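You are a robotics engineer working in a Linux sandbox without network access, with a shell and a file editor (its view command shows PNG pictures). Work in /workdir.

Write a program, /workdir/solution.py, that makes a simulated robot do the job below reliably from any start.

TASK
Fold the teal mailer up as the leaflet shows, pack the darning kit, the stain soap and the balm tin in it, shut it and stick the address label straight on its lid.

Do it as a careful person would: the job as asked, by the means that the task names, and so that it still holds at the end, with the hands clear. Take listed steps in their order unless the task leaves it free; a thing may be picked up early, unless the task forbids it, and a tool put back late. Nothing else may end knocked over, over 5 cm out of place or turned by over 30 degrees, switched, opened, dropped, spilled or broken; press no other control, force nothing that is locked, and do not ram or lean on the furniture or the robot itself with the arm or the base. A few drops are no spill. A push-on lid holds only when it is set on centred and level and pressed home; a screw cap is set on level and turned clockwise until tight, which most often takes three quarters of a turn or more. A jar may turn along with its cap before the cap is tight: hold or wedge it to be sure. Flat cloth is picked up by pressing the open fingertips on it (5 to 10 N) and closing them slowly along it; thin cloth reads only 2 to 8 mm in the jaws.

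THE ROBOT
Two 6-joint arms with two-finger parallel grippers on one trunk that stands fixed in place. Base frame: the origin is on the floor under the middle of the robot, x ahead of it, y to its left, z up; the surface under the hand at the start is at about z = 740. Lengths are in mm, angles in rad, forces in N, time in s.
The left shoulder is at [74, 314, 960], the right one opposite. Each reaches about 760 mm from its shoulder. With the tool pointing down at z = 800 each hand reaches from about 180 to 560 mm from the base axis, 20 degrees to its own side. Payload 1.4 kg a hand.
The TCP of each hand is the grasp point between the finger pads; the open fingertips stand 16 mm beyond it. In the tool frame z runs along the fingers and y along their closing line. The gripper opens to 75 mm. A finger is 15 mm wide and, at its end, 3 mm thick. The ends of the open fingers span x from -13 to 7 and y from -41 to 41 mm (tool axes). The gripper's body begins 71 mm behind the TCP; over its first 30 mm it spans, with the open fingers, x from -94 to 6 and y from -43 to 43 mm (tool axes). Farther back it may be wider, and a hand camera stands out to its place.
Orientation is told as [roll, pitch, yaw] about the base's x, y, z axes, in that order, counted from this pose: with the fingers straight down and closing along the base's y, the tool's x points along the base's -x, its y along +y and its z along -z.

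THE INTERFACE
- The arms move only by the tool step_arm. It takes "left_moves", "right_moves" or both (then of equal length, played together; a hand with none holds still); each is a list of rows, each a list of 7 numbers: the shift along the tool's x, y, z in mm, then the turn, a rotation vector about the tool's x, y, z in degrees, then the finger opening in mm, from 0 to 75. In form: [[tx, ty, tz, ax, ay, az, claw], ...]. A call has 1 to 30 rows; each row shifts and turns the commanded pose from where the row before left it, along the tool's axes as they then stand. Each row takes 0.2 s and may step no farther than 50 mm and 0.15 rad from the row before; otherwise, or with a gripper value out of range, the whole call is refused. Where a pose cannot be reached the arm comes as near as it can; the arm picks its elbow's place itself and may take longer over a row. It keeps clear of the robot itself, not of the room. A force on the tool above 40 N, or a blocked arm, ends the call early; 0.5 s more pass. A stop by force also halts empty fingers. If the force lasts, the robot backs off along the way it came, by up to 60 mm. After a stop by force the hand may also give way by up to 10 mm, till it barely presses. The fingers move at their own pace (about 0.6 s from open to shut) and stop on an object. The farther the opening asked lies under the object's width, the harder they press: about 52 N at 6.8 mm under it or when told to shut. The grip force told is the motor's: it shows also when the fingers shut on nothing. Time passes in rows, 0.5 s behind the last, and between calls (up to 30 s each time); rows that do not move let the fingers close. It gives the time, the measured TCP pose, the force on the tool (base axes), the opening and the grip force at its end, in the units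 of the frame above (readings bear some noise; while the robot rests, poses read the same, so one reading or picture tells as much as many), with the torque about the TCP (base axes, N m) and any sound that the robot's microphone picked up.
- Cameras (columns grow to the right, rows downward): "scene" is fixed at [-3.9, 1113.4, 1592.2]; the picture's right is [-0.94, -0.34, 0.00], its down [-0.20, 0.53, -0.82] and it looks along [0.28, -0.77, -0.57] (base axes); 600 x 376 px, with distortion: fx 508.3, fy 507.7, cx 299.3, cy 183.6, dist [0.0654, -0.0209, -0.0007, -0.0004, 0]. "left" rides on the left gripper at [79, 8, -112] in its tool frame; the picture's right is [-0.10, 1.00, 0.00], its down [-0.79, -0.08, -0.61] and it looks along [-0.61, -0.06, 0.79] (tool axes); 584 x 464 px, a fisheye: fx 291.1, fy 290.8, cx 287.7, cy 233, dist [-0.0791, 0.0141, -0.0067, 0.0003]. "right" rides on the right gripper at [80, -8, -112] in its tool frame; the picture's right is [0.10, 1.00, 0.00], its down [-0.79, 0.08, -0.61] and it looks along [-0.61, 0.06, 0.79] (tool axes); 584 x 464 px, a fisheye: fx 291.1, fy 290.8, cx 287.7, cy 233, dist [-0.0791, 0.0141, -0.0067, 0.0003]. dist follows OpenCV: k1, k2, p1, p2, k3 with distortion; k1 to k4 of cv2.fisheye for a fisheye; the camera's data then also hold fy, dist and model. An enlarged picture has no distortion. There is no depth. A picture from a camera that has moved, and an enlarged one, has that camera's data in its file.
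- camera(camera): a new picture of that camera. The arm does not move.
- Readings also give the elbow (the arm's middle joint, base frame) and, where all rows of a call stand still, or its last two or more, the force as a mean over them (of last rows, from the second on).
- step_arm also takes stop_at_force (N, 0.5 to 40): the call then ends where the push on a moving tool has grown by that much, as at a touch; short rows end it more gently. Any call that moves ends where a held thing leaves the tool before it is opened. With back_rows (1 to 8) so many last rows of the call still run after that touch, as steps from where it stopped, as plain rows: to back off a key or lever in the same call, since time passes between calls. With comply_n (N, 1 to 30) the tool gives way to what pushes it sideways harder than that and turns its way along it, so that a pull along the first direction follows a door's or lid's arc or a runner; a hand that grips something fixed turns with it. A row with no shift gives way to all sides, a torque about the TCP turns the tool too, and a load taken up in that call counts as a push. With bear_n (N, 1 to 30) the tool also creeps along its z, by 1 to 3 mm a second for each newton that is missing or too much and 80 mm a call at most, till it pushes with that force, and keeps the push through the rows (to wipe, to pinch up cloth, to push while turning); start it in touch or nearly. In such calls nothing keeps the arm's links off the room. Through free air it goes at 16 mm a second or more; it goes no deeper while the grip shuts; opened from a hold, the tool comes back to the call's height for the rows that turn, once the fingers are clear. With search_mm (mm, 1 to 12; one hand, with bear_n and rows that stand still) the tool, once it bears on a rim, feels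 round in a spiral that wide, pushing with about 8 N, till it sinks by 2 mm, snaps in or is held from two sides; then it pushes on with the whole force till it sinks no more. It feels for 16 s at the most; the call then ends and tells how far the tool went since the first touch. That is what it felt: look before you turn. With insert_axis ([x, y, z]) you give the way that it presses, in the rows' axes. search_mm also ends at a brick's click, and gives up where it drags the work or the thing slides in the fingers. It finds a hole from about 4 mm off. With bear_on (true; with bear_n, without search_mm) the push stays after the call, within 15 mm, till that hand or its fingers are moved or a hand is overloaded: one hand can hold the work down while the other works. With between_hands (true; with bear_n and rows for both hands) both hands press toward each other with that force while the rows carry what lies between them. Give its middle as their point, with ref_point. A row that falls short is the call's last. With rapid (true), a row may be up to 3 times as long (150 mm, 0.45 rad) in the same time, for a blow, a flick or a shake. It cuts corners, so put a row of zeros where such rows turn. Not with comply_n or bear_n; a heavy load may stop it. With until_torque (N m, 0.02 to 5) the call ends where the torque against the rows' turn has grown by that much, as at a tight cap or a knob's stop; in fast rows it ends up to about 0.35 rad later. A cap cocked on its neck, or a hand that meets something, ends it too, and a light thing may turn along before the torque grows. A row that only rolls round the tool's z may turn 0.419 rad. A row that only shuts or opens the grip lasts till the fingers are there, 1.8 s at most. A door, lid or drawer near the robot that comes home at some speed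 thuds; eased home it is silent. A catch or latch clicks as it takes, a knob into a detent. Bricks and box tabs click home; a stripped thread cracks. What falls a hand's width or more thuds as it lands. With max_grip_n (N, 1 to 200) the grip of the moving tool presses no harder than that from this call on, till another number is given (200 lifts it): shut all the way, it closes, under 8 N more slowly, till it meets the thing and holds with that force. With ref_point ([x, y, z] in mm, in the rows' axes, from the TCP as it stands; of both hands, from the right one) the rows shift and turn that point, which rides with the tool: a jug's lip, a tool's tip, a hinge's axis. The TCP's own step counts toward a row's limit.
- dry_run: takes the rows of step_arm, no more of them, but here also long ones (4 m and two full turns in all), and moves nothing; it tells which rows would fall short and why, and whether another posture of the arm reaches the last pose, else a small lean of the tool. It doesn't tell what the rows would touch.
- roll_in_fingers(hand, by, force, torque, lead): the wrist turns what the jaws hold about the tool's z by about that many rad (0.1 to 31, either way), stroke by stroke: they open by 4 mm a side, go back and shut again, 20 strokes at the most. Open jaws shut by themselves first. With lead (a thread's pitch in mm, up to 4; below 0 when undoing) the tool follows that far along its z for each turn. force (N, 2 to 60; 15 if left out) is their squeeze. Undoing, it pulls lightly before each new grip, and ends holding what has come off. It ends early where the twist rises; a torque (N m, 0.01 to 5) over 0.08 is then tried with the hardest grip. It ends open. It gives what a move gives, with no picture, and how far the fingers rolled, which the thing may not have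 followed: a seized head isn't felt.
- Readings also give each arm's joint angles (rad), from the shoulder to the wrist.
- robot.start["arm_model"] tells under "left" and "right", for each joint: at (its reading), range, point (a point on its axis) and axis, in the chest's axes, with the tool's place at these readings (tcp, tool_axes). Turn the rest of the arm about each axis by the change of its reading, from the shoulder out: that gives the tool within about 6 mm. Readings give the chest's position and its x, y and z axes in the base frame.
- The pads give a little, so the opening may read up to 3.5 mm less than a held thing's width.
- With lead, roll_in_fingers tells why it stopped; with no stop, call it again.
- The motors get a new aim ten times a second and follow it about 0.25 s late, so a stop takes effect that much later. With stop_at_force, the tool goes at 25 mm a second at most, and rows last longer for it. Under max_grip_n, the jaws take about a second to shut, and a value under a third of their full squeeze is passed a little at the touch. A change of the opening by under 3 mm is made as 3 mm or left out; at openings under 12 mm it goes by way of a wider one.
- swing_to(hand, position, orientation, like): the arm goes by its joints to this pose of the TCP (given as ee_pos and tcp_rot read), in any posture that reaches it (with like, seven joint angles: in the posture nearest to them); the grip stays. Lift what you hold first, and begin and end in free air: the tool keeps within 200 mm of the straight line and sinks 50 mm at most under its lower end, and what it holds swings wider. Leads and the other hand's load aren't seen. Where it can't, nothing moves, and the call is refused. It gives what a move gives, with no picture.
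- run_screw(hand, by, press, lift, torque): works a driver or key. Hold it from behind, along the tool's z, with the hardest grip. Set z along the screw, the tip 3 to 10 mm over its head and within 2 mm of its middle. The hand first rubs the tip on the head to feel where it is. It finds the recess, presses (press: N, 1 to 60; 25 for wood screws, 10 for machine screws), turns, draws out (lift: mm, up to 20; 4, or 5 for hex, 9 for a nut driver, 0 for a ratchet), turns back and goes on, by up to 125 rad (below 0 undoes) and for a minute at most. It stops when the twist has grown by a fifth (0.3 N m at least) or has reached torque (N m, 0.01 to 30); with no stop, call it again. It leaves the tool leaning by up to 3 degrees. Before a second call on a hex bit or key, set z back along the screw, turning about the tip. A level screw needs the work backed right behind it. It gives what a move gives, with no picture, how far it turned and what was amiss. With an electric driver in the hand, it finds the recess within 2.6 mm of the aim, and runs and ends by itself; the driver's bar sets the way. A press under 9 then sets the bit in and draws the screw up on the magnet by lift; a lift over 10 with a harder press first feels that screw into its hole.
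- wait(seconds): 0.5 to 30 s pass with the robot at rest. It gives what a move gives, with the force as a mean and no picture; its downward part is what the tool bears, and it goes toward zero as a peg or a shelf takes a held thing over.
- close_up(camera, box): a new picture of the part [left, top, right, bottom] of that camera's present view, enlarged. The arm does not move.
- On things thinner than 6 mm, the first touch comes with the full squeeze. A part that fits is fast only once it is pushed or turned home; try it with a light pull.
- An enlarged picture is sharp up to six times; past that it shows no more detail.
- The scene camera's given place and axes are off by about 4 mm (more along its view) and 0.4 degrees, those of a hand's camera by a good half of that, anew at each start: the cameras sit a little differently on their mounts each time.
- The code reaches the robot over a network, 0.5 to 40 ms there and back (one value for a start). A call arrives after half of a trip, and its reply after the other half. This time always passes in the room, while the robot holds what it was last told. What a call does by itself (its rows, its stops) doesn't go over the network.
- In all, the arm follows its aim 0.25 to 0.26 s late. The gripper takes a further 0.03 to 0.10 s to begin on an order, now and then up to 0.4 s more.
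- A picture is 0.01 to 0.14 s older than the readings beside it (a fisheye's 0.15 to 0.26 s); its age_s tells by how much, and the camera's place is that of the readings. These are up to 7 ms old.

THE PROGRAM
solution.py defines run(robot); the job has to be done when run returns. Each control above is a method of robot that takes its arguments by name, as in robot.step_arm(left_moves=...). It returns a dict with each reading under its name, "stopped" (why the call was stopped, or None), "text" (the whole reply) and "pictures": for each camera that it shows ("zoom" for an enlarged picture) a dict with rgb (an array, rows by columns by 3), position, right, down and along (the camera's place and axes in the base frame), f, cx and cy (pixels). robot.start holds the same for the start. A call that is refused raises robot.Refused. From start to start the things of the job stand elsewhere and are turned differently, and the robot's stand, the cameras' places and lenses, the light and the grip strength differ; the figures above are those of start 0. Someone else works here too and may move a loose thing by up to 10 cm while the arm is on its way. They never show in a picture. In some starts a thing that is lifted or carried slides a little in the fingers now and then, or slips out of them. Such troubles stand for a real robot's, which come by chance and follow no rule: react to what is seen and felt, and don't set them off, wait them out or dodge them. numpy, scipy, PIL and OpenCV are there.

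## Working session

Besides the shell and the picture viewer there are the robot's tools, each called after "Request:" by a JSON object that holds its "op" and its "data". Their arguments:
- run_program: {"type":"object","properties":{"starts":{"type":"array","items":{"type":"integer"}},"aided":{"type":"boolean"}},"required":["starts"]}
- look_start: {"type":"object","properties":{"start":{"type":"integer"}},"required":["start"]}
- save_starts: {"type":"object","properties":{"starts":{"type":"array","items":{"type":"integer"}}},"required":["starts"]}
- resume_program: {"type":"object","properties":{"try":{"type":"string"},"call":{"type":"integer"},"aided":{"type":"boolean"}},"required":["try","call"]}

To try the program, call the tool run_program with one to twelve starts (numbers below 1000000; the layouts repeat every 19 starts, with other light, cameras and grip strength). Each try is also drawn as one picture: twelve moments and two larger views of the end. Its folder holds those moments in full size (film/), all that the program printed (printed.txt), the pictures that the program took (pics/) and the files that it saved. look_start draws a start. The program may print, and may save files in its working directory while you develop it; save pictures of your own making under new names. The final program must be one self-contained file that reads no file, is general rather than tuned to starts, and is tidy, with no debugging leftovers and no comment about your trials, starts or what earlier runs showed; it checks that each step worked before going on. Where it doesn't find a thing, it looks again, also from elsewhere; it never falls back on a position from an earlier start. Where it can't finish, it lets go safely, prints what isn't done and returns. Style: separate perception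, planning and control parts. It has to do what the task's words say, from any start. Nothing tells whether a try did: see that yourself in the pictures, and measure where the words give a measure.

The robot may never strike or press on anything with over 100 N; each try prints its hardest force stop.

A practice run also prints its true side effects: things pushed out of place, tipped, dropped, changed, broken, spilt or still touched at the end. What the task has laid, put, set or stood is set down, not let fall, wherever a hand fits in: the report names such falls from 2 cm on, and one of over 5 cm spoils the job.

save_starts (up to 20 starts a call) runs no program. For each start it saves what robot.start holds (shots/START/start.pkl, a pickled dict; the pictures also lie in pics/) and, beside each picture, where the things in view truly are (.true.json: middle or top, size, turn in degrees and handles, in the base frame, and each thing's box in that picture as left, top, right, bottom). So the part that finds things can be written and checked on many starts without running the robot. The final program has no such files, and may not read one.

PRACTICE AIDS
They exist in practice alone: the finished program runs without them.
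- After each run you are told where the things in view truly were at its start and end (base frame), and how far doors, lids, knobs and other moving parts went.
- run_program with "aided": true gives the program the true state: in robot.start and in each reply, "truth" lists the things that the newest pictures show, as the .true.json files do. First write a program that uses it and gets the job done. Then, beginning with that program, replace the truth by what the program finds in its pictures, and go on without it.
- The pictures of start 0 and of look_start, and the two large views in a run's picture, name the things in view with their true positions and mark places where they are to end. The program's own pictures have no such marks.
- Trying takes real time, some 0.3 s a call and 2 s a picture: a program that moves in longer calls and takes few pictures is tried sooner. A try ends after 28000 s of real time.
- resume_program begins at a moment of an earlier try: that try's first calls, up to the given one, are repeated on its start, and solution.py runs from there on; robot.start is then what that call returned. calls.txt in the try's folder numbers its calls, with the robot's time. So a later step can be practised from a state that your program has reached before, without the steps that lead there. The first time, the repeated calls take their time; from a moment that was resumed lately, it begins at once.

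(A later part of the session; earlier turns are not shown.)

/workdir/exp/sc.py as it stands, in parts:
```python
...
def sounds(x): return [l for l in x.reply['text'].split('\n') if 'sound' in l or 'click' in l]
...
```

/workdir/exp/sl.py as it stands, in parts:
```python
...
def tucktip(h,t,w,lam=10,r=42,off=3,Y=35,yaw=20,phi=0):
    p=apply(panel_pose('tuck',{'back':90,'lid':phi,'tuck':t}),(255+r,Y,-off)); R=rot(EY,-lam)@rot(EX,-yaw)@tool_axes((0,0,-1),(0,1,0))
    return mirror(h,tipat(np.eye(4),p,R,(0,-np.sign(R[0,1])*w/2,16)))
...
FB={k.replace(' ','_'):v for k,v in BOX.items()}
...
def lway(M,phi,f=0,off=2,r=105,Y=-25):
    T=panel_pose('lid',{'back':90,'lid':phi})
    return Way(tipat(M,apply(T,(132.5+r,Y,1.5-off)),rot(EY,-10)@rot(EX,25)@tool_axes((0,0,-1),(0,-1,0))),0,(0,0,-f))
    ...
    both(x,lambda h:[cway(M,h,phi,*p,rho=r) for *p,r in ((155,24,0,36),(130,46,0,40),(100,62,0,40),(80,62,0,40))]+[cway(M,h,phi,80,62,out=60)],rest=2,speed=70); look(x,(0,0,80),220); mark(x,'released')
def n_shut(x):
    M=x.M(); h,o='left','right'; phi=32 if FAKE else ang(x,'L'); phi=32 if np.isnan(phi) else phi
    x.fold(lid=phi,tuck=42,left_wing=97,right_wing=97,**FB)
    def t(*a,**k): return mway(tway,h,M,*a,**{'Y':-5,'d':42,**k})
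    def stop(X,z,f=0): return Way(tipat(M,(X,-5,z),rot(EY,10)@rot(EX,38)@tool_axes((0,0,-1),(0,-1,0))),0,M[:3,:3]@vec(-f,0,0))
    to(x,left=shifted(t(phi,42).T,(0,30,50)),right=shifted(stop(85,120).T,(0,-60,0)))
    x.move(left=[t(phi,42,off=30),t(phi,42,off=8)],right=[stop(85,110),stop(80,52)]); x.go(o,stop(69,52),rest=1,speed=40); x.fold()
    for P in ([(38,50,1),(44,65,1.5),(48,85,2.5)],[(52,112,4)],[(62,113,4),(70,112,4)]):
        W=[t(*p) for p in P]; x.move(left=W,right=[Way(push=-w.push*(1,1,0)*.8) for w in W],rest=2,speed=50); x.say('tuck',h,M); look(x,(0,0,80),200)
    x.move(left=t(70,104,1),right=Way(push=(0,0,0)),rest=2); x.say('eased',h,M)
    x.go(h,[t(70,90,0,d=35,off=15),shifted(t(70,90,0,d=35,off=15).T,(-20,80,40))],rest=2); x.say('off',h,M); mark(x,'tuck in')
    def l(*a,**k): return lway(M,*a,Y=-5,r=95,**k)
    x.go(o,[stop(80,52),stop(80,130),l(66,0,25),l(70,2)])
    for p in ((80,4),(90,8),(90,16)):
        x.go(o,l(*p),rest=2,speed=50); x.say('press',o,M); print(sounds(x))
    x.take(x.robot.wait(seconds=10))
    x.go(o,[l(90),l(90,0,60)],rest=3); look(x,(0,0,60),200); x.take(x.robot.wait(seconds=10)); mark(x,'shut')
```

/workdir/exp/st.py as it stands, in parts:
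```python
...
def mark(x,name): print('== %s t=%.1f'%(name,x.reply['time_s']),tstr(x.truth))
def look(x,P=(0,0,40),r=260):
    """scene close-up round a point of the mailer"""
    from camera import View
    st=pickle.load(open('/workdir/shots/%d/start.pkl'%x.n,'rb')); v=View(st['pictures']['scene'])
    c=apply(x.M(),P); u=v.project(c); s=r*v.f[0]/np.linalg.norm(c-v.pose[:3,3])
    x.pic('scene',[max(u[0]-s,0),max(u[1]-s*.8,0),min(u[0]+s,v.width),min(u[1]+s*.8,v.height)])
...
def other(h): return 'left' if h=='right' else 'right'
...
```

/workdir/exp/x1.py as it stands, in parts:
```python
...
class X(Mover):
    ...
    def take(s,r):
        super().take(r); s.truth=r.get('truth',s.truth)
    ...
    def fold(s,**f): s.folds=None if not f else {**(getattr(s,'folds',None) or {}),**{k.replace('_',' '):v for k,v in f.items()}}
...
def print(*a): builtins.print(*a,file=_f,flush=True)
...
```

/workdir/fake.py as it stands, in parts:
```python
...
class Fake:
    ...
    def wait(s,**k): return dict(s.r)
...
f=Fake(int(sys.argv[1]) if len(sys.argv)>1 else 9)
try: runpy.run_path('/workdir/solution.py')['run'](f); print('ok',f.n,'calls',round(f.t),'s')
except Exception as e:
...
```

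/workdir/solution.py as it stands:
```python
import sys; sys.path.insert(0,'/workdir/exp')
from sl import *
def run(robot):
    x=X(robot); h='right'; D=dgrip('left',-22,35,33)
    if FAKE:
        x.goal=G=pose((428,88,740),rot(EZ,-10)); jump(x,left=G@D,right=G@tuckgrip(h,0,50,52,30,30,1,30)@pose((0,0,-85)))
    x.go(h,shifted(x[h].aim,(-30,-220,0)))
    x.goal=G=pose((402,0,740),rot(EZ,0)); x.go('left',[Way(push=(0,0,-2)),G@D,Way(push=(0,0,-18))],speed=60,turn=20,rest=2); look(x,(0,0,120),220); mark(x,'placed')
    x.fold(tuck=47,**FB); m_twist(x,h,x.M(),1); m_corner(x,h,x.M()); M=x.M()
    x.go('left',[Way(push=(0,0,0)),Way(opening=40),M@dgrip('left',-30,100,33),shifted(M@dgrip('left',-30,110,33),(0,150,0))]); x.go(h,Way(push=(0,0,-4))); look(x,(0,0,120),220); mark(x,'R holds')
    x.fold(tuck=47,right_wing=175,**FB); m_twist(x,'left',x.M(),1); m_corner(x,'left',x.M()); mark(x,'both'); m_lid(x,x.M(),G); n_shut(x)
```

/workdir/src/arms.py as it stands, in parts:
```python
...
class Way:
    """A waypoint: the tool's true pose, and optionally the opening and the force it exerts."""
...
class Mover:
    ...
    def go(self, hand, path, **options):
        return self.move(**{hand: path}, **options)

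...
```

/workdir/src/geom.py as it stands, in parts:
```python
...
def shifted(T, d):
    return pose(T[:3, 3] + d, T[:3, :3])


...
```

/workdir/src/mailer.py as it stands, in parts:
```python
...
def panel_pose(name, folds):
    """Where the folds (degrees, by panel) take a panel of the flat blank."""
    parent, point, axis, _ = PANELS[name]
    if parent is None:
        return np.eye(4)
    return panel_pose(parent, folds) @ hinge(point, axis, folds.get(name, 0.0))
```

```bash
cd /workdir && cat src/geom.py src/arms.py src/camera.py
```

```text
import numpy as np
from scipy.spatial.transform import Rotation

DOWN = np.diag([-1.0, 1.0, -1.0])
EX, EY, EZ = np.eye(3)


def vec(*a):
    return np.array(a, float)


def unit(v):
    return np.asarray(v, float) / np.linalg.norm(v)


def rot(axis, deg):
    return Rotation.from_rotvec(unit(axis) * np.radians(deg)).as_matrix()


def rotvec(R):
    return Rotation.from_matrix(R).as_rotvec()


def exp_rot(w):
    a = np.sqrt(w[0] ** 2 + w[1] ** 2 + w[2] ** 2)
    K = np.array([[0, -w[2], w[1]], [w[2], 0, -w[0]], [-w[1], w[0], 0]])
    if a < 1e-9:
        return np.eye(3) + K
    return np.eye(3) + np.sin(a) / a * K + (1 - np.cos(a)) / a ** 2 * K @ K


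def pose(p=(0, 0, 0), R=None):
    T = np.eye(4)
    T[:3, 3] = p
    if R is not None:
        T[:3, :3] = R
    return T


def inv(T):
    return pose(-T[:3, :3].T @ T[:3, 3], T[:3, :3].T)


def apply(T, P):
    return np.asarray(P, float) @ T[:3, :3].T + T[:3, 3]


def shifted(T, d):
    return pose(T[:3, 3] + d, T[:3, :3])


def hinge(point, axis, deg):
    R = rot(axis, deg)
    return pose(np.asarray(point, float) - R @ point, R)


def blend(A, B, s):
    w = rotvec(A[:3, :3].T @ B[:3, :3])
    return pose(A[:3, 3] + s * (B[:3, 3] - A[:3, 3]), A[:3, :3] @ exp_rot(s * w))


def gap(A, B):
    """Distance (mm) and angle (degrees) between two poses."""
    return (np.linalg.norm(A[:3, 3] - B[:3, 3]),
            np.degrees(np.linalg.norm(rotvec(A[:3, :3].T @ B[:3, :3]))))


def heading(T):
    return np.degrees(np.arctan2(T[1, 0], T[0, 0]))


def wrap(deg, period=360.0):
    return (deg + period / 2) % period - period / 2


def tool_axes(along, camera_side):
    """Tool orientation from the fingers' direction and the side on which the camera rides."""
    z = unit(along)
    x = unit(np.asarray(camera_side, float) - z * (z @ camera_side))
    return np.column_stack([x, np.cross(z, x), z])


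def from_rpy(rpy):
    return Rotation.from_euler('xyz', rpy).as_matrix() @ DOWN


def to_rpy(R):
    return Rotation.from_matrix(R @ DOWN).as_euler('xyz')


class Chain:
    """Forward and inverse kinematics of one arm, from the model that the robot tells."""
    USED = [0, 1, 3, 4, 5, 6]

    def __init__(self, model, chest):
        def pick(key):
            return np.array(model[key], float)[self.USED]
        self.at, self.range = pick('at'), pick('range')
        self.point = pick('point') + chest
        self.axis = pick('axis') / np.linalg.norm(pick('axis'), axis=1)[:, None]
        axes = Rotation.from_matrix(np.array(model['tool_axes']).T).as_matrix()
        self.home = pose(np.array(model['tcp']) + chest, axes)

    def solve(self, T):
        """Joint angles for pose T in closed form (limits not applied), or None where it is too far."""
        P, A = self.point, self.axis
        z0, z = self.home[:3, 2], T[:3, 2]
        wrist0 = P[5] + z0 * (z0 @ (P[4] - P[5]))
        wrist = apply(T @ inv(self.home), wrist0)
        out0 = np.cross(A[1], EZ)
        out0 *= np.sign(out0 @ (wrist0 - P[0]))
        out = unit((wrist - P[0]) * (1, 1, 0))

        def planar(v, ahead=out0):
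            return complex(v @ ahead, v[2])
        upper, fore, hand = planar(P[2] - P[1]), planar(P[3] - P[2]), planar(wrist0 - P[3])
        pitch = np.angle(planar(z, out) / planar(z0))
        span = planar(wrist - P[0], out) - planar(P[1] - P[0]) - hand * np.exp(1j * pitch)
        c = (abs(upper) ** 2 + abs(span) ** 2 - abs(fore) ** 2) / (2 * abs(upper) * abs(span))
        if abs(c) > 1:
            return None
        elbow = abs(upper) * np.exp(1j * (np.angle(span) + np.arccos(c)))
        turns = np.diff([0, np.angle(elbow / upper), np.angle((span - elbow) / fore), pitch])
        side = np.cross(out0, EZ)
        change = np.zeros(6)
        change[0] = np.arctan2(np.cross(out0, out)[2], out0 @ out) * A[0][2]
        change[1:4] = turns * np.sign(A[1:4] @ side)
        rest = exp_rot(-side * pitch) @ exp_rot(-A[0] * change[0]) @ T[:3, :3]
        change[4] = np.arctan2(np.cross(z0, rest[:, 2]) @ A[4], z0 @ rest[:, 2])
        x0, x = self.home[:3, 0], exp_rot(-A[4] * change[4]) @ rest[:, 0]
        change[5] = np.arctan2(np.cross(x0, x) @ A[5], x0 @ x)
        middle = self.range.mean(1)
        return middle + wrap(self.at + change - middle, 2 * np.pi)

    def frames(self, q):
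        """Tool pose, and a point on and the direction of each joint's axis."""
        R, t = np.eye(3), np.zeros(3)
        points, axes = np.empty((6, 3)), np.empty((6, 3))
        for i in range(6):
            points[i], axes[i] = R @ self.point[i] + t, R @ self.axis[i]
            R = R @ exp_rot(self.axis[i] * (q[i] - self.at[i]))
            t = points[i] - R @ self.point[i]
        return pose(t, R) @ self.home, points, axes

    def fk(self, q):
        return self.frames(q)[0]

    def jacobian(self, q):
        T, points, axes = self.frames(q)
        return T, np.vstack([np.cross(axes, T[:3, 3] - points).T, axes.T])

    def ik(self, T, q0, steps=40):
        """Joint angles (limits not applied) nearest to q0 for pose T, and the remaining error."""
        q = np.array(q0, float)
        weight = vec(1, 1, 1, 200, 200, 200)
        for _ in range(steps):
            now, J = self.jacobian(q)
            e = np.r_[T[:3, 3] - now[:3, 3], rotvec(T[:3, :3] @ now[:3, :3].T)] * weight
            if np.linalg.norm(e) < 0.05:
                break
            J = J * weight[:, None]
            dq = np.linalg.solve(J.T @ J + 30 * np.eye(6), J.T @ e)
            q += dq * min(1.0, 0.4 / np.abs(dq).max())
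        return q, np.linalg.norm(e)

    def margin(self, q):
        return min((q - self.range[:, 0]).min(), (self.range[:, 1] - q).min())
import re
import numpy as np
from geom import *

HANDS = ('left', 'right')
TIP = 16.0


class Trouble(Exception):
    """A step did not work out."""


class Arm:
    """One arm: its readings, its commanded pose, and the calibration between read and true poses.

    The calibration holds six joint offsets (degrees), the shift and turn of the arm's foot and
    the shift and turn of the camera on its mount (mm, degrees).
    """
    SAG = np.radians([0, 0.08, 0.12, 0.3, 0, 0])
    STIFFNESS = vec(80, 80, 80, 10, 10, 10)

    def __init__(self, name, start):
        self.name = name
        self.chain = Chain(start['arm_model'][name], np.array(start['chest position']))
        self.calibration = np.zeros(18)
        self.update(start)
        self.command, self.command_q = self.read, self.q
        self.opening = self.width
        self.push = np.zeros(3)
        self.aim = self.pose

    def update(self, reply):
        n = self.name
        self.read = pose(reply[n + '_ee_pos'], from_rpy(reply[n + '_tcp_rot']))
        self.q = self.chain.ik(self.read, np.array(reply[n + '_joint angles'])[Chain.USED], 4)[0]
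        self.width = reply[n + '_gripper_width']
        self.force = np.array(reply.get(n + '_mean force', reply[n + '_wrist_force']), float)

    def sag(self, q):
        T, P, A = self.chain.frames(q)
        weights = [(12, (P[1] + P[2]) / 2), (10, (P[2] + P[3]) / 2), (4.5, (P[3] + P[4]) / 2),
                   (4, P[5]), (7, apply(T, (-40, 0, -100)))]
        torque = np.zeros(6)
        for j in (1, 2, 3):
            for w, c in weights[j - 1:]:
                torque[j] += w * (A[j][1] * (c - P[j])[0] - A[j][0] * (c - P[j])[1]) / 1000
        return self.SAG * torque

    def foot(self, c):
        p = self.chain.point[0]
        R = exp_rot(np.radians(c[9:12]))
        return pose(p - R @ p + c[6:9], R)

    def true_at(self, q, calibration=None, sag=None):
        c = self.calibration if calibration is None else calibration
        return self.foot(c) @ self.chain.fk(q + np.radians(c[:6]) + (self.sag(q) if sag is None else sag))

    def joints_for(self, T, seed):
        """Motor angles that put the tool truly at T, and what is left of the error."""
        c = self.calibration
        offset = np.radians(c[:6])
        q, error = self.chain.ik(inv(self.foot(c)) @ T, seed + offset)
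        return q - offset - self.sag(q), error

    @property
    def pose(self):
        return self.true_at(self.q)

    def lead(self, q, push):
        """How far the motors' aim has to lead for the fingertips to exert a force."""
        T, J = self.chain.jacobian(q)
        return J.T @ np.r_[push, np.cross(TIP * T[:3, 2], push)] / 1000 / self.STIFFNESS

    def set_command(self, T):
        self.command, self.command_q = T, self.chain.ik(T, self.q)[0]
        self.push, self.aim = np.zeros(3), self.true_at(self.command_q)


class Way:
    """A waypoint: the tool's true pose, and optionally the opening and the force it exerts."""

    def __init__(self, T=None, opening=None, push=None):
        self.T, self.opening, self.push = T, opening, push

    def after(self, last):
        return Way(last.T if self.T is None else self.T, last.opening if self.opening is None else self.opening,
                   last.push if self.push is None else np.array(self.push, float))


class Mover:
    """Moves the hands along true poses in the base frame."""

    def __init__(self, robot, start):
        self.robot = robot
        self.arms = {h: Arm(h, start) for h in HANDS}
        self.reply = start

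    def __getitem__(self, hand):
        return self.arms[hand]

    def take(self, reply):
        self.reply = reply
        for arm in self.arms.values():
            arm.update(reply)

    def steps(self, paths, speed, turn):
        """Rows of (motor angles, waypoint) through the waypoints, of which each hand has equally many."""
        rows = {h: [] for h in paths}
        at = {h: Way(self[h].aim, self[h].opening, self[h].push) for h in paths}
        q = {h: self[h].command_q for h in paths}
        for k in range(len(next(iter(paths.values())))):
            to = {h: (p[k] if isinstance(p[k], Way) else Way(p[k])).after(at[h]) for h, p in paths.items()}
            seconds = max(max(gap(at[h].T, to[h].T) / vec(speed, turn)) for h in paths)
            seconds = max([seconds] + [np.linalg.norm(to[h].push - at[h].push) / 20 for h in paths]
                          + [abs(to[h].opening - at[h].opening) / 70 for h in paths])
            n = max(1, int(np.ceil(seconds * 5 - 0.01)))
            for h in paths:
                a, b = at[h], to[h]
                for s in np.arange(1, n + 1) / n:
                    way = Way(blend(a.T, b.T, s), a.opening + s * (b.opening - a.opening), a.push + s * (b.push - a.push))
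                    q[h], error = self[h].joints_for(way.T, q[h])
                    if error > 1 or self[h].chain.margin(q[h]) < 0:
                        raise Trouble(f'the {h} hand cannot reach {np.round(way.T[:3, 3])} {np.round(q[h], 2)}')
                    rows[h].append((q[h] + self[h].lead(q[h], way.push), way))
            at = to
        return rows

    def refined(self, rows):
        """The rows, with those split that step farther than the robot allows."""
        out = {h: [] for h in rows}
        last = {h: self[h].command_q for h in rows}
        for row in zip(*rows.values()):
            row = dict(zip(rows, row))
            n = 1 + int(max(max(gap(self[h].chain.fk(last[h]), self[h].chain.fk(q)) / vec(46, 8.2))
                            for h, (q, _) in row.items()))
            for h, (q, way) in row.items():
                out[h] += [(last[h] + (q - last[h]) * (i + 1) / n, way) for i in range(n)]
                last[h] = q
        return out

    def play(self, rows, rest=0, **options):
        """Sends the rows; tells whether all of them ran."""
        rows = {h: r + r[-1:] * rest for h, r in rows.items()}
        while len(next(iter(rows.values()))):
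            rows = self.refined(rows)
            part = {h: r[:30] for h, r in rows.items()}
            poses = {h: [self[h].command] + [self[h].chain.fk(q) for q, _ in r] for h, r in part.items()}
            moves = {}
            for h, P in poses.items():
                steps = [inv(A) @ B for A, B in zip(P, P[1:])]
                moves[h + '_moves'] = [[*np.round(D[:3, 3], 4).tolist(),
                                        *np.round(np.degrees(rotvec(D[:3, :3])), 4).tolist(),
                                        round(float(way.opening), 1)] for D, (_, way) in zip(steps, part[h])]
            self.take(self.robot.step_arm(**moves, **options))
            stopped = self.reply['stopped'] or ''
            if 'left the tool' in stopped:
                done = int(re.search(r'row (\d+)', stopped).group(1))
                print('   RESUME', stopped)
                for h in poses:
                    self[h].set_command(self[h].read)
                rows = {h: r[min(done, len(r) - 1):] for h, r in rows.items()}
                continue
            if stopped or 'out of reach' in self.reply['text']:
                print('   STOP', self.reply['stopped'], [l for l in self.reply['text'].split('\n') if 'out of reach' in l])
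                for h, P in poses.items():
                    self[h].set_command(self[h].read if 'now the measured' in stopped else nearest_on_path(P, self[h].read))
                return False
            for h, r in part.items():
                arm, (q, way) = self[h], r[-1]
                arm.command, arm.command_q = poses[h][-1], q
                arm.aim, arm.opening, arm.push = way.T, way.opening, way.push
            rows = {h: r[30:] for h, r in rows.items()}
        return True

    def move(self, speed=150, turn=36, rest=0, left=None, right=None, **options):
        """Straight lines through true poses, at speed (mm/s) and turn (degrees/s) at the most."""
        paths = {h: p if isinstance(p, list) else [p] for h, p in (('left', left), ('right', right)) if p is not None}
        return self.play(self.steps(paths, speed, turn), rest, **options)

    def go(self, hand, path, **options):
        return self.move(**{hand: path}, **options)

    def swing(self, rest=0, **targets):
        """Joint-space move to motor angles."""
        n = 1
        for h, q in targets.items():
            q0 = self[h].command_q
            P = [self[h].chain.fk(q0 + (q - q0) * s) for s in np.linspace(0, 1, 11)]
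            d, a = np.array([gap(A, B) for A, B in zip(P, P[1:])]).max(0) * 10
            n = max(n, int(max(d / 42, a / 7.8)) + 1)
        rows = {h: [self[h].command_q + (q - self[h].command_q) * (i + 1) / n for i in range(n)]
                for h, q in targets.items()}
        return self.play({h: [(q, Way(self[h].true_at(q), self[h].opening, np.zeros(3))) for q in qs]
                          for h, qs in rows.items()}, rest)


def nearest_on_path(poses, T):
    best = None
    for A, B in zip(poses, poses[1:]):
        for s in np.linspace(0, 1, 9):
            P = blend(A, B, s)
            d, a = gap(P, T)
            if best is None or d * d + a * a < best[0]:
                best = d * d + a * a, P
    return best[1]
import cv2
import numpy as np
from geom import *


class View:
    """One picture with its camera: pose (x right, y down, z along) and lens."""

    def __init__(self, data):
        self.rgb = np.ascontiguousarray(data['rgb'])
        self.height, self.width = self.rgb.shape[:2]
        axes = np.column_stack([data['right'], data['down'], data['along']])
        self.pose = pose(data['position'], Rotation.from_matrix(axes).as_matrix())
        self.f = vec(data['f'], data.get('fy', data['f']))
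        self.centre = vec(data['cx'], data['cy'])
        self.fisheye = data.get('model') == 'fisheye'
        self.dist = np.array(data.get('dist', np.zeros(5)), float)

    def pixels(self, P):
        """Pixels of points given in the camera's own axes."""
        x, y, z = P[..., 0], P[..., 1], P[..., 2]
        k = self.dist
        if self.fisheye:
            r = np.hypot(x, y) + 1e-9
            t = np.minimum(np.arctan2(r, z), 1.5)
            s = t * (1 + t * t * (k[0] + t * t * (k[1] + t * t * (k[2] + t * t * k[3])))) / r
            a, b = x * s, y * s
        else:
            z = np.maximum(z, 1.0)
            a, b = x / z, y / z
            r2 = np.minimum(a * a + b * b, 1.5)
            s = 1 + r2 * (k[0] + r2 * (k[1] + r2 * k[4]))
            a, b = (a * s + 2 * k[2] * a * b + k[3] * (r2 + 2 * a * a),
                    b * s + k[2] * (r2 + 2 * b * b) + 2 * k[3] * a * b)
        return np.stack([a, b], -1) * self.f + self.centre

    def project(self, P, camera=None):
        return self.pixels(apply(inv(self.pose if camera is None else camera), P))

    def rays(self, uv):
        """Unit directions of pixels, in the camera's own axes."""
        ab = (np.asarray(uv, float) - self.centre) / self.f
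        k = self.dist
        if self.fisheye:
            r = np.linalg.norm(ab, axis=-1) + 1e-9
            t = r.copy()
            for _ in range(12):
                t = np.minimum(r / (1 + t * t * (k[0] + t * t * (k[1] + t * t * (k[2] + t * t * k[3])))), 1.5)
            return np.concatenate([ab * (np.sin(t) / r)[..., None], np.cos(t)[..., None]], -1)
        d = np.concatenate([ab, np.ones(ab.shape[:-1] + (1,))], -1)
        for _ in range(6):
            d[..., :2] += (np.asarray(uv, float) - self.pixels(d * 100)) / self.f
        return d / np.linalg.norm(d, axis=-1, keepdims=True)

    def on_plane(self, uv, z):
        d = self.rays(uv) @ self.pose[:3, :3].T
        return self.pose[:3, 3] + d * ((z - self.pose[2, 3]) / np.minimum(d[..., 2:], -1e-3))

    def inside(self, uv, border=2):
        ok = ((uv[..., 0] >= border) & (uv[..., 0] < self.width - 1 - border)
              & (uv[..., 1] >= border) & (uv[..., 1] < self.height - 1 - border))
        if self.fisheye:
            ok &= np.linalg.norm((uv - self.centre) / self.f, axis=-1) < 0.94
        return ok


def sample(image, uv):
    """Bilinear samples of an image at an array of pixels."""
    flat = uv.reshape(-1, 2).astype(np.float32)
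    count = len(flat)
    grid = np.zeros((-(-max(count, 1) // 1024) * 1024, 2), np.float32)
    grid[:count] = flat
    out = cv2.remap(image, grid.reshape(-1, 1024, 2), None, cv2.INTER_LINEAR, borderMode=cv2.BORDER_REPLICATE)
    return out.reshape((-1,) + image.shape[2:])[:count].reshape(uv.shape[:-1] + image.shape[2:])
```

```bash
cd /workdir && for r in 071 072 073; do echo "--- $r"; cat runs/${r}_start9/log.txt | sed -E 's/ (lbe|lfe|rbe|rfe|li|lo|lt|ri|ro|rt|F)=[-0-9.]+//g' | cut -c1-200; done; cat exp/clear.py
```

```text
--- 071
== placed t=376.8 [400.0, 2.0, 741.0] 0 t0 T=46.6 lw=12 rw=-1.4
twist tip [ 64.1 101.9 140.4] err [ 3.5  0.5 -1.6] F [ 2.7  0.4 -0.3] w9.5 | [401.0, 3.0, 742.0] -3 t0 L=1.9 T=46.5 lw=18.6 rw=13.2
twist tip [ 57.8  99.  140.7] err [ 2.1  1.2 -1.2] F [1.2 0.5 0.2] w9.7 | [402.0, 4.0, 741.0] -3 t0 L=3.5 T=46.5 lw=53.3 rw=48.1
twist tip [ 55.7  94.6 143.5] err [1.7 2.5 1.4] F [-0.9  2.5  1.2] w9.6 | [400.0, 7.0, 742.0] -4 t0 L=0.9 T=40 lw=91.1 rw=83.4
== wings t=397.2 [399.0, 6.0, 741.0] -4 t0 lw=51.5 rw=46.8
corner tip [ 44.5  84.8 159.7] err [-3.3 -9.8 -1. ] F [ 2.7  1.6 -0.7] w60.4 | [344.0, 20.0, 741.0] 1 t0 B=90.3 L=1.6 T=40 lw=51.5 rw=46.8
       tip [ 41.9 -85.4 165. ] err [-5.9  9.2  4.3] F [ 2.1 -0.5 -0.5] w62.9 | [344.0, 20.0, 741.0] 1 t0 B=90.3 L=1.6 T=40 lw=51.5 rw=46.8
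corner tip [ 42.1  55.6 162.3] err [ -3.5 -11.4   1.1] F [ 1.7  0.9 -0.6] w42.4 | [342.0, 26.0, 741.0] 1 t0 B=90.4 L=1.6 T=40 lw=51.5 rw=46.8
       tip [ 38.8 -55.5 166. ] err [-6.9 11.4  4.7] F [ 1.8 -0.7 -0.4] w41.8 | [342.0, 26.0, 741.0] 1 t0 B=90.4 L=1.6 T=40 lw=51.5 rw=46.8
corner tip [ -0.2  58.8 130.6] err [ -5.   -6.7 -10.3] F [ 2.1  0.6 -0.4] w39.4 | [323.0, 28.0, 745.0] 1 t9 B=90.9 L=2.3 T=40 lw=51.4 rw=46.7
       tip [ -3.3 -59.8 134.4] err [-8.1  5.8 -6.5] F [ 2.8 -0.2 -1. ] w38.8 | [323.0, 28.0, 745.0] 1 t9 B=90.9 L=2.3 T=40 lw=51.4 rw=46.7
corner tip [-24.3  54.1 113.7] err [-8.4 -9.8 -2.5] F [ 2.1  0.4 -1.1] w39.4 | [138.0, 61.0, 376.0] 8 t35 L=-1.3 T=37.4 lw=49.1
       tip [-25.3 -54.3 118.4] err [-9.6  9.5  2.1] F [ 1.1 -0.1  0.1] w38.8 | [138.0, 61.0, 376.0] 8 t35 L=-1.3 T=37.4 lw=49.1
== lid down t=412.6 [134.0, 61.0, 354.0] 8 t38 T=37.4 lw=49.1
--- 072
swung tip [ 66.  171.8 181.2] err [ 0.4 -1.1  0.4] F [-4.3 -1.3  0.5] w30.4 | [400.0, 6.0, 741.0] -4 t0 T=40 lw=50.9 rw=46.8
near tip [ 63.1 129.3 158.1] err [ 2.2  0.5 -3.4] F [ 3.4  1.4 -0.8] w50.4 | [400.0, 6.0, 741.0] -4 t0 L=0.6 lw=50.9 rw=46.8
     tip [  61.3 -127.7  161.4] err [ 0.2  1.1 -0. ] F [ 2.6 -0.8 -0.7] w49.9 | [400.0, 6.0, 741.0] -4 t0 L=0.6 lw=50.9 rw=46.8
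corner tip [ 56.1 122.4 158.3] err [ 1.6  0.6 -2.9] F [ 3.1  1.9 -0.6] w50.4 | [396.0, 8.0, 741.0] -5 t0 L=0.8 T=40 lw=51.1 rw=47
       tip [  54.7 -122.2  161.1] err [ 0.  -0.3 -0. ] F [ 2.5 -1.3 -0.7] w49.9 | [396.0, 8.0, 741.0] -5 t0 L=0.8 T=40 lw=51.1 rw=47
corner tip [ 52.  149.7 178.6] err [ 0.4 -3.1  0.6] F [-2.5 -1.5  0.6] w50.4 | [393.0, 8.0, 741.0] -6 t0 L=0.8 T=40 lw=51.2 rw=46.8
       tip [  48.1 -148.7  176.4] err [-3.3  4.1 -1.4] F [-1.2  0.9 -0.7] w52.9 | [393.0, 8.0, 741.0] -6 t0 L=0.8 T=40 lw=51.2 rw=46.8
corner tip [ 48.6 139.  174.8] err [-0.4 -4.3 -2.1] F [ 3.3  2.7 -0.6] w54.4 | [393.0, 8.0, 741.0] -6 t0 L=0.8 T=40 lw=51.2 rw=46.8
       tip [  46.  -139.2  176.6] err [-3.1  4.  -0.3] F [ 2.1 -1.5 -0.6] w55.9 | [393.0, 8.0, 741.0] -6 t0 L=0.8 T=40 lw=51.2 rw=46.8
corner tip [ 44.3 121.  175.4] err [-2.  -8.  -1.4] F [ 2.7  1.4 -1.1] w57.4 | [393.0, 8.0, 741.0] -6 t0 L=0.8 T=40 lw=51.2 rw=46.8
       tip [  41.9 -121.3  177.5] err [-4.4  7.8  0.8] F [ 1.  -1.1 -0.7] w58.9 | [393.0, 8.0, 741.0] -6 t0 L=0.8 T=40 lw=51.2 rw=46.8
--- 073
== placed t=374.0 [404.0, 5.0, 741.0] 0 t0 B=89 L=0.6 lw=12 rw=-1.4
twist tip [ 53.8 -94.2 140. ] err [-0.3 -2.2  3.8] F [-0.3 -2.3  1.2] w9.2 | [404.0, 5.0, 742.0] 0 t0 L=1.8 rw=87.5
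== twisted t=391.1 [404.0, 5.0, 741.0] 0 t0 B=90 lw=12 rw=49.3
corner tip [ 43.6 -88.4 152.4] err [-5.3  6.4 -8. ] F [ 2.4 -2.7 -0.5] w58.3 | [404.0, 5.0, 741.0] 0 t0 L=0.7 T=41.4 rw=96.2
holder tip [-26.   98.3  32.5] err [-1.8  3.6 -2.4] F [-0.3  5.5 19.4] w8.6 | [404.0, 5.0, 741.0] 0 t0 L=0.7 T=41.4 rw=96.2
corner tip [ 43.1 -63.7 147.2] err [ -4.4   4.9 -13.3] F [ 0.5 -2.2 -0.2] w42.0 | [404.0, 5.0, 741.0] 0 t0 L=1.3 T=41.4 rw=127.6
holder tip [-26.1  98.   32.4] err [-1.9  3.3 -2.5] F [ 0.1  7.5 18.1] w8.6 | [404.0, 5.0, 741.0] 0 t0 L=1.3 T=41.4 rw=127.6
sandwich tip [ 56.6 -63.9 148.3] err [  1.3  -5.3 -13.5] F [-0.7 -1.8  0.1] w6.1 | [402.0, 4.0, 742.0] -1 t0 L=1.1 T=41.4 rw=172
== cornered t=403.7 [402.0, 4.0, 742.0] -1 t0 L=1.1 T=41.4 rw=172
== R holds t=407.9 [398.0, 10.0, 742.0] -2 t0 B=90.2 L=-0.6 T=41.4 lw=12 rw=172
twist tip [ 55.7  93.7 137.6] err [1.7 1.8 1.4] F [-0.6  2.5  0.7] w9.2 | [398.0, 11.0, 742.0] -3 t0 L=-0.8 T=41.4 lw=88.1 rw=172
== twisted t=425.9 [398.0, 11.0, 742.0] -3 t0 B=90.2 L=-0.8 T=41.4 lw=49.6 rw=172
corner tip [ 42.7  89.1 148.3] err [ -6.2  -5.8 -12.1] F [ 2.3  2.7 -0.8] w61.0 | [393.0, 16.0, 742.0] -2 t0 L=-1.1 T=41.4 lw=99.9 rw=172
holder tip [ 59.  -57.5 148. ] err [ -5.2   3.7 -13.9] F [-0.5 -2.1 -0. ] w5.9 | [393.0, 16.0, 742.0] -2 t0 L=-1.1 T=41.4 lw=99.9 rw=172
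corner tip [ 39.2  60.5 143.9] err [ -8.   -8.1 -16.7] F [ 2.7  2.1 -0.9] w42.1 | [393.0, 19.0, 742.0] -2 t0 L=-1 T=41.4 lw=135.1 rw=172
holder tip [ 59.2 -54.2 148.4] err [ -4.9   7.1 -13.4] F [-0.1 -0.9  0.3] w5.9 | [393.0, 19.0, 742.0] -2 t0 L=-1 T=41.4 lw=135.1 rw=172
== cornered t=436.0 [393.0, 19.0, 742.0] -2 t0 L=-1 T=41.4 lw=135.1 rw=172
lower tip [  0.8  61.2 136.4] err [-5.4 -8.2 -5.3] F [ 2.3  1.3 -0.7] w42.1 | [376.0, 29.0, 742.0] -4 t1 L=18.7 T=41.4 lw=135.1 rw=172
      tip [ 12.1 -55.5 143.2] err [-1.5  2.7 -5.1] F [ 3.2 -0.7  1.6] w5.9 | [376.0, 29.0, 742.0] -4 t1 L=18.7 T=41.4 lw=135.1 rw=172
lower tip [-20.   60.7 115.8] err [-5.6 -7.1 -1.4] F [ 2.3  1.7 -0.7] w42.1 | [373.0, 28.0, 745.0] -3 t2 L=40 T=41.4 lw=137 rw=172
      tip [-11.9 -52.5 130.8] err [-1.8  5.4  3.9] F [ 2.1 -1.   1.8] w6.0 | [373.0, 28.0, 745.0] -3 t2 L=40 T=41.4 lw=137 rw=172
== lid down t=440.5 [373.0, 28.0, 745.0] -3 t2 L=40 T=41.4 lw=137 rw=172
L off tip [-21.6 -33.2 151.3] err [-10.7  23.6  23.4] F [ 0.7 11.1  4.2] w6.4 | [370.0, 67.0, 764.0] 2 t13 L=27.9 T=41.4 lw=84 rw=172
   RESUME stopped in row 4 (left hand): the held thing left the tool; the commanded pose is now the measured one
tuck tip [-58.3  20.5 135.8] err [ 1.1 -4.2  7.7] F [-3.5 -0.3  5.7] w0.0 | [376.0, 25.0, 742.0] 0 t0 L=41.1 T=106.7 lw=87.8 rw=172
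tuck tip [-35.8  22.5 123.4] err [ 7.6 -2.3  7.6] F [-3.3 -0.6  1.9] w0.0 | [377.0, 26.0, 741.0] -2 t0 L=40 T=142.3 lw=87.7 rw=172
lower tip [-37.7  25.5  93.3] err [13.9  0.5 12.8] F [-5.3  1.1  2.9] w0.0 | [383.0, 29.0, 741.0] -5 t0 L=55.1 T=141.4 lw=88.4 rw=172
== tuck in t=455.2 [383.0, 29.0, 741.0] -5 t0 L=55.1 T=141.4 lw=88.4 rw=172
on lid tip [-55.3  26.3 105.7] err [-21.5   1.2  -5.3] F [-3.6 -0.1  2.9] w0.0 | [390.0, 25.0, 743.0] -5 t1 L=58.7 T=109.2 lw=88.5 rw=172
R off tip [-45.7  30.6 101.7] err [-12.5   5.2  -9.2] F [-1.  -0.6 -0.2] w0.0 | [406.0, -79.0, 777.0] -41 t23 L=28.6 T=80.7 lw=84.9 rw=140.5
press tip [-51.6  34.8  78. ] err [-11.9   9.3 -11.9] F [0.2 0.2 1.3] w0.0 | [406.0, -79.0, 777.0] -41 t23 L=29.4 T=82.7 lw=85.4 rw=138.7
[]
press tip [-60.5  41.   52.1] err [-18.4  15.1 -19.4] F [1.4 0.2 1.3] w0.0 | [413.0, -79.0, 778.0] -39 t23 L=33.6 T=85.4 rw=127.4
[]
press tip [-82.3  59.   30.7] err [-39.1  32.1 -40.4] F [ 0.1 -0.3  0.7] w0.0 | [407.0, -41.0, 741.0] -56 t0 L=28.9 T=79.8 rw=103.5
[]
== shut t=477.2 [407.0, -41.0, 741.0] -56 t0 L=28.9 T=79.8 lw=85 rw=103.5
from mailer import *
import cv2
def hand_balls(w):
    B=[]
    for s in (1,-1):
        for z,x0,t in ((-15,-30,9),(-28,-46,13),(-42,-66,17),(-58,-90,22)):
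            for x in np.linspace(7-t/2,x0+t/2,max(2,int((7-x0)/t)+1)): B.append((x,s*(w/2+t/2)*(1 if w<40 else (w/2+t*.35)/(w/2+t/2)),z,t/2))
    B+=[(x,y,-86,16) for x in (-80,-56,-32,-9) for y in (-28,0,28)]
    B+=[(-44,0,z,31) for z in (-115,-140,-166)]+[(-44,0,-100,33)]
    B+=[(79,0,-112,19),(25,0,-100,6),(50,0,-106,6)]
    return np.array(B,float)
HS=1
def balls(arm,q=None,w=None):
    q=arm.joints_for(arm.aim,arm.q)[0] if q is None else q
    T,P,A=arm.chain.frames(q); H=hand_balls(arm.opening if w is None else w); Tt=arm.true_at(q); D=Tt@inv(T)
    W=apply(T,(-44,0,-166)); a=A[4]*np.sign(A[4]@np.cross(A[3],P[3]-W))*HS
    L=[(*(W+a*s),31) for s in (38,68)]+[(*(W+(P[3]-W)*s),34) for s in (.5,1)]+[(*(P[3]+(P[2]-P[3])*s),36) for s in np.linspace(0,1,8)]+[(*(P[2]+(P[1]-P[2])*s),40) for s in np.linspace(0,.8,5)]
    L=np.array(L)
    return np.r_[np.c_[apply(Tt,H[:,:3]),H[:,3]],np.c_[apply(D,L[:,:3]),L[:,3]]]
def part(i):
    n=len(hand_balls(0)); return 'finger' if i<n-19 else 'body' if i<n-7 else 'motor' if i<n-3 else 'cam' if i<n else 'wrist' if i<n+5 else 'arm'
def between(a,b):
    d=np.linalg.norm(a[:,None,:3]-b[None,:,:3],axis=2)-a[:,None,3]-b[None,:,3]; i,j=np.unravel_index(d.argmin(),d.shape); return d[i,j],part(i)+'-'+part(j)
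def to_box(b,T,half):
    p=np.abs(apply(inv(T),b[:,:3]))-half; d=np.linalg.norm(np.maximum(p,0),axis=1)+np.minimum(p.max(1),0)-b[:,3]; return d.min(),part(d.argmin())
def _planes(n):
    O=cv2.convexHull(PANELS[n][3][:,:2].astype(np.float32))[:,0].astype(float); D=np.roll(O,-1,0)-O
    N=np.c_[D[:,1],-D[:,0]]; N/=np.linalg.norm(N,axis=1)[:,None]; c=(N*O).sum(1)
    if (N@O.mean(0)-c).max()>0: N,c=-N,-c
    return N,c
PLANES={n:_planes(n) for n in PANELS}
def to_panel(b,M,folds,name,T=None):
    p=apply(inv(M@panel_pose(name,folds) if T is None else T),b[:,:3]); N,c=PLANES[name]
    e=np.maximum((p[:,:2]@N.T-c).max(1),0)
    d=np.hypot(e,p[:,2]-1.5)-1.5-b[:,3]; return d.min(),part(d.argmin())
def report(x,M=None,folds=None,lim=12,q=None):
    B={h:balls(x[h],None if q is None else q.get(h)) for h in SIDE}; o=[]
    d,p=between(B['left'],B['right'])
    if d<25: o.append('arms %s %.0f'%(p,d))
    for h,b in B.items():
        d,p=to_box(b[:-5],pose((50,0,889)),vec(100,420,30))
        if d<lim: o.append('%s %s beam %.0f'%(h,p,d))
        for t in x.truth or []:
            if t['name']=='label feeder':
                d,p=to_box(b,pose(t['centre'],rot(EZ,t['yaw'])),vec(60,60,40))
                if d<lim: o.append('%s %s feeder %.0f'%(h,p,d))
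        d=b[:,2]-b[:,3]-740
        if d.min()<3: o.append('%s %s table %.0f'%(h,part(d.argmin()),d.min()))
        for n in PANELS if folds is not None else ():
            d,p=to_panel(b,M,folds,n)
            if d<(lim if p!='finger' else 2): o.append('%s %s/%s %.0f'%(h,p,n,d))
    return o

class Ideal:
    def __init__(s,ch): s.chain=ch; s.opening=0
    def true_at(s,q): return s.chain.fk(q)
def quality(ch,T,w=0):
    """joint margin (rad), beam clearance, table clearance"""
    q=ch.solve(T)
    if q is None: return -9,0,0
    b=balls(Ideal(ch),q,w); return ch.margin(q),to_box(b[:-5],pose((50,0,889)),vec(100,420,30))[0],(b[:,2]-b[:,3]-740).min()

from functools import lru_cache
_hb=hand_balls
hand_balls=lru_cache(None)(lambda w:_hb(w))
_CH={}
def chain(h):
    if not _CH:
        from off import CH; _CH.update(CH)
    return _CH[h]
@lru_cache(None)
def _panels(f): return {n:panel_pose(n,dict(f)) for n in PANELS}
def score(M,folds,hands,touch=(),why=False,boxes=()):
    """hands: {h:(T,opening)}; smallest of all clearances (mm), joint margin counted 60 mm/rad"""
    B={}; o=[]
    for h,(T,w) in hands.items():
        q=chain(h).solve(T)
        if q is None: return (-200,h+' far') if why else -200
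        m=np.minimum(q-chain(h).range[:,0],chain(h).range[:,1]-q)
        o.append((60*m.min(),'%s j%d'%(h,m.argmin()+1))); b=B[h]=balls(Ideal(chain(h)),q,w)
        o.append((60*(q[2]-.45),h+' stretched'))
        o.append((to_box(b[:-5],pose((50,0,889)),vec(100,420,30))[0]-10,h+' beam'))
        nf=len(hand_balls(w))-19; bb=b.copy(); bb[:nf,3]-=8
        o.append(((bb[:,2]-bb[:,3]-740).min()+4,h+' table'))
        for T,half in boxes: o.append((to_box(b,T,half)[0],h+' box'))
        for n,P in _panels(tuple(sorted(folds.items()))).items() if folds is not None else ():
            d,p=to_panel(b[nf:] if (h,n) in touch or n in touch or n=='base' else bb,M,folds,n,M@P); o.append((d,'%s/%s'%(h,n)))
    if len(B)==2: d,p=between(B['left'],B['right']); o.append((d-20,'arms '+p))
    return min(o) if why else min(o)[0]
def design(f,lo,hi,n=600,seed=0,x0=None):
    """f(x) -> list of score() arguments"""
    r=np.random.default_rng(seed); lo,hi=np.array(lo,float),np.array(hi,float)
    def val(x,floor=-1e9):
        S=[]
        for a in f(x):
            S.append(score(*a))
            if S[-1]<floor: return S[-1]
        return min(S)+.02*np.mean(S)
    best=(-1e9,None) if x0 is None else (val(np.array(x0,float)),np.array(x0,float))
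    for i in range(n):
        x=r.uniform(lo,hi) if i<n/3 and (x0 is None or i%2) else np.clip(best[1]+r.normal(size=len(lo))*(hi-lo)*.2*(1-i/n)*(r.random(len(lo))<.6),lo,hi)
        v=val(x,best[0]-2)
        if v>best[0]: best=v,x
    print(np.round(best[1],2).tolist(),[(round(d),t) for d,t in (score(*a,why=True) if len(a)==4 else score(*a[:4],True,*a[5:]) for a in f(best[1]))])
    return best[1]
def lean(ax,ay,cam):
    """fingers lean ax towards +X and ay towards +Y (degrees); camera at heading cam"""
    return tool_axes((np.tan(np.radians(ax)),np.tan(np.radians(ay)),-1),(np.cos(np.radians(cam)),np.sin(np.radians(cam)),0))
def tipat(M,p,R,point=(0,0,16)): return M@pose(p,R)@pose(-np.array(point,float))
```

```bash
cd /workdir && cat >> exp/sl.py <<'E'
def o_tuck(x,h,hold=10,end=178):
    M=x.M(); o=other(h); base=x[o].push
    def a(t,w,f=0,lam=10,r=42,off=3):
        n=panel_pose('tuck',{'back':90,'tuck':t})[:3,2]
        return Way(M@tucktip(h,t,w,lam,r,off,30,33),w,M[:3,:3]@n*f)
    x.fold(tuck=47,**FB)
    x.go(h,[a(48,40,0,48,95,25),a(45,50,0,38,50,15)],rest=1); x.fold()
    for P in ([a(55,58,2,30),a(70,64,3,20),a(90,65,4)],[a(115,62,4),a(140,42,4)],[a(160,22,2,5),a(178,0,0,0)]):
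        x.go(h,P,rest=2,speed=60); x.say('tuck over',h,M)
    look(x,(0,0,120),220); x.take(x.robot.wait(seconds=hold))
    x.go(h,[a(140,42),a(110,62),a(85,65,0,15),a(85,65,0,25,42,35)],rest=3); look(x,(0,0,120),220); mark(x,'tuck done')
def o_press(x,o='right'):
    M=x.M(); phi=40
    x.fold(lid=phi,tuck=100,left_wing=103,right_wing=103,**FB)
    def l(*a,**k): return lway(M,*a,Y=-5,r=95,**k)
    to(x,right=l(40,0,60).T); x.go(o,l(40,0,15),rest=1); x.fold()
    for p in ((58,2),(66,3),(80,4),(90,8),(90,16)):
        x.go(o,l(*p),rest=2,speed=50); look(x,(0,0,60),200); x.say('press',o,M); print(sounds(x))
    x.take(x.robot.wait(seconds=5))
    x.go(o,[l(90),l(90,0,70)],rest=3); look(x,(0,0,60),200); x.take(x.robot.wait(seconds=10)); mark(x,'shut')
E
python3 - <<'E'
s=open('/workdir/solution.py').read()
s=s.replace("    x.go(h,shifted(x[h].aim,(-30,-220,0)))","    o_tuck(x,h)\n    x.go(h,shifted(x[h].aim,(-30,-220,0)))").replace("tuck=47","tuck=100").replace("n_shut(x)","x.go('left',shifted(x['left'].aim,(0,100,50))); o_press(x)")
open('/workdir/solution.py','w').write(s)
E
python3 fake.py
```

```text
[('m_twist', 122)] {'right finger/lid': -1.0, 'right finger/right wing': -1.0}
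[('m_twist', 122)] {'right finger/lid': -1.0, 'right finger/right wing': -1.0}
[('m_corner', 160)] {'right finger/lid': -1.0, 'right finger/right wing': -1.0}
[('m_corner', 160)] {'right finger/lid': -1.0, 'right finger/right wing': -1.0}
ok 53 calls 99 s
```

Request:
{"op": "resume_program", "data": {"try": "070_start9", "call": 168, "aided": true}}

```text
start 9: the program crashed; ended at 431 s after 26 calls; force stops 0; side effects: care parcel lid is still touched; care parcel right dust is still touched; picture: runs/075_start9/film.png
truly, at the start (base frame, mm): teal mailer middle [436.0, 37.0, 741.0], turned -104.0 degrees; darning kit middle [434.0, 381.0, 748.0], turned -53.0 degrees; teal mailer inside top [440.0, 36.0, 743.0], turned -104.0 degrees; stain soap middle [655.0, 276.0, 748.0], turned -172.0 degrees; balm tin middle [629.0, 367.0, 748.0], turned 85.0 degrees; address label middle [432.0, -355.0, 815.0], turned -90.0 degrees; teal mailer left front ear middle [373.0, 185.0, 741.0], turned to -0.0 degrees (shut 90.0, open 0.0); label feeder middle [470.0, -354.0, 777.0], turned -90.0 degrees; teal mailer left wall top middle [478.0, 207.0, 741.0], turned to 0.0 degrees (shut 90.0, open 0.0); teal mailer left inner wall middle [486.0, 243.0, 741.0], turned to 0.0 degrees (shut 90.0, open 0.0); teal mailer left outer wall middle [469.0, 171.0, 741.0], turned to 0.0 degrees (shut 90.0, open 0.0); teal mailer front wall middle [341.0, 60.0, 741.0], turned to 0.0 degrees (shut 90.0, open 0.0); teal mailer right inner wall middle [385.0, -168.0, 741.0], turned to 0.0 degrees (shut 90.0, open 0.0); teal mailer left back ear middle [560.0, 139.0, 741.0], turned to 0.0 degrees (shut 90.0, open 0.0); teal mailer right wall top middle [394.0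, -133.0, 741.0], turned to 0.0 degrees (shut 90.0, open 0.0); teal mailer right front ear middle [311.0, -65.0, 741.0], turned to -0.0 degrees (shut 90.0, open 0.0)
truly, at the end (base frame, mm): teal mailer middle [409.0, 20.0, 742.0], turned -95.0 degrees; darning kit middle [434.0, 381.0, 748.0], turned -53.0 degrees; teal mailer inside top [413.0, 20.0, 744.0], turned -95.0 degrees; stain soap middle [655.0, 276.0, 748.0], turned -172.0 degrees; balm tin middle [629.0, 367.0, 748.0], turned 85.0 degrees; address label middle [432.0, -355.0, 815.0], turned -90.0 degrees; teal mailer right lid wing middle [463.0, -51.0, 874.0], turned to 172.0 degrees (shut 90.0, open 0.0); teal mailer lid middle [472.0, 16.0, 873.0], turned to -0.2 degrees (shut 90.0, open 0.0); teal mailer tuck flap middle [442.0, 19.0, 941.0], turned to 77.7 degrees (shut 90.0, open 0.0); teal mailer right wall top middle [401.0, -79.0, 811.0], turned to 88.1 degrees (shut 90.0, open 0.0); teal mailer right inner wall middle [401.0, -76.0, 778.0], turned to 91.3 degrees (shut 90.0, open 0.0); teal mailer left lid wing middle [476.0, 133.0, 873.0], turned to 12.0 degrees (shut 90.0, open 0.0); teal mailer right outer wall middle [401.0, -83.0, 777.0], turned to 89.6 degrees (shut 90.0, open 0.0); teal mailer back wall middle [473.0, 15.0, 776.0], turned to 90.6 degrees (shut 90.0, open 0.0); teal mailer front wall middle [345.0, 25.0, 776.0], turned to 89.5 degrees (shut 90.0, open 0.0); teal mailer left wall top middle [417.0, 120.0, 809.0], turned to 91.5 degrees (shut 90.0, open 0.0)
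truly, parts that move: teal mailer left front ear turns from 90 (shut) to 0 (open) degrees: -0 at the start, -0 to 90 on the way, 89.9 at the end; teal mailer left wall top turns from 90 (shut) to 0 (open) degrees: 0 at the start, 0 to 94.1 on the way, 91.5 at the end; teal mailer left inner wall turns from 90 (shut) to 0 (open) degrees: 0 at the start, 0 to 87.3 on the way, 86.9 at the end; teal mailer left outer wall turns from 90 (shut) to 0 (open) degrees: 0 at the start, 0 to 90.4 on the way, 90.4 at the end; teal mailer front wall turns from 90 (shut) to 0 (open) degrees: 0 at the start, 0 to 89.5 on the way, 89.5 at the end; teal mailer right inner wall turns from 90 (shut) to 0 (open) degrees: 0 at the start, 0 to 91.3 on the way, 91.3 at the end; teal mailer left back ear turns from 90 (shut) to 0 (open) degrees: 0 at the start, 0 to 90 on the way, 89.9 at the end; teal mailer right wall top turns from 90 (shut) to 0 (open) degrees: 0 at the start, 0 to 88.1 on the way, 88.1 at the end
Traceback (most recent call last):
  File "solution.py", line 12, in run
    x.fold(tuck=100,right_wing=175,**FB); m_twist(x,'left',x.M(),1); m_corner(x,'left',x.M()); mark(x,'both'); m_lid(x,x.M(),G); x.go('left',shifted(x['left'].aim,(0,100,50))); o_press(x)
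                                          ~~~~~~~^^^^^^^^^^^^^^^^^^
  File "/workdir/exp/sl.py", line 122, in m_twist
    to(x,**{h:g(0,out=80).T}); x.go(h,[g(0,0,45,80),g(0,0,45)],rest=1); f=x.folds; x.fold()
                               ~~~~^^^^^^^^^^^^^^^^^^^^^^^^^^^^^^^^^^^
  File "/workdir/src/arms.py", line 181, in go
    return self.move(**{hand: path}, **options)
           ~~~~~~~~~^^^^^^^^^^^^^^^^^^^^^^^^^^^
  File "/workdir/src/arms.py", line 178, in move
    return self.play(self.steps(paths, speed, turn), rest, **options)
                     ~~~~~~~~~~^^^^^^^^^^^^^^^^^^^^
  File "/workdir/src/arms.py", line 123, in steps
    raise Trouble(f'the {h} hand cannot reach {np.round(way.T[:3, 3])} {np.round(q[h], 2)}')
arms.Trouble: the left hand cannot reach [489. 198. 924.] [-0.1  0.9  1.   1.6  0.5 -1.8]
```

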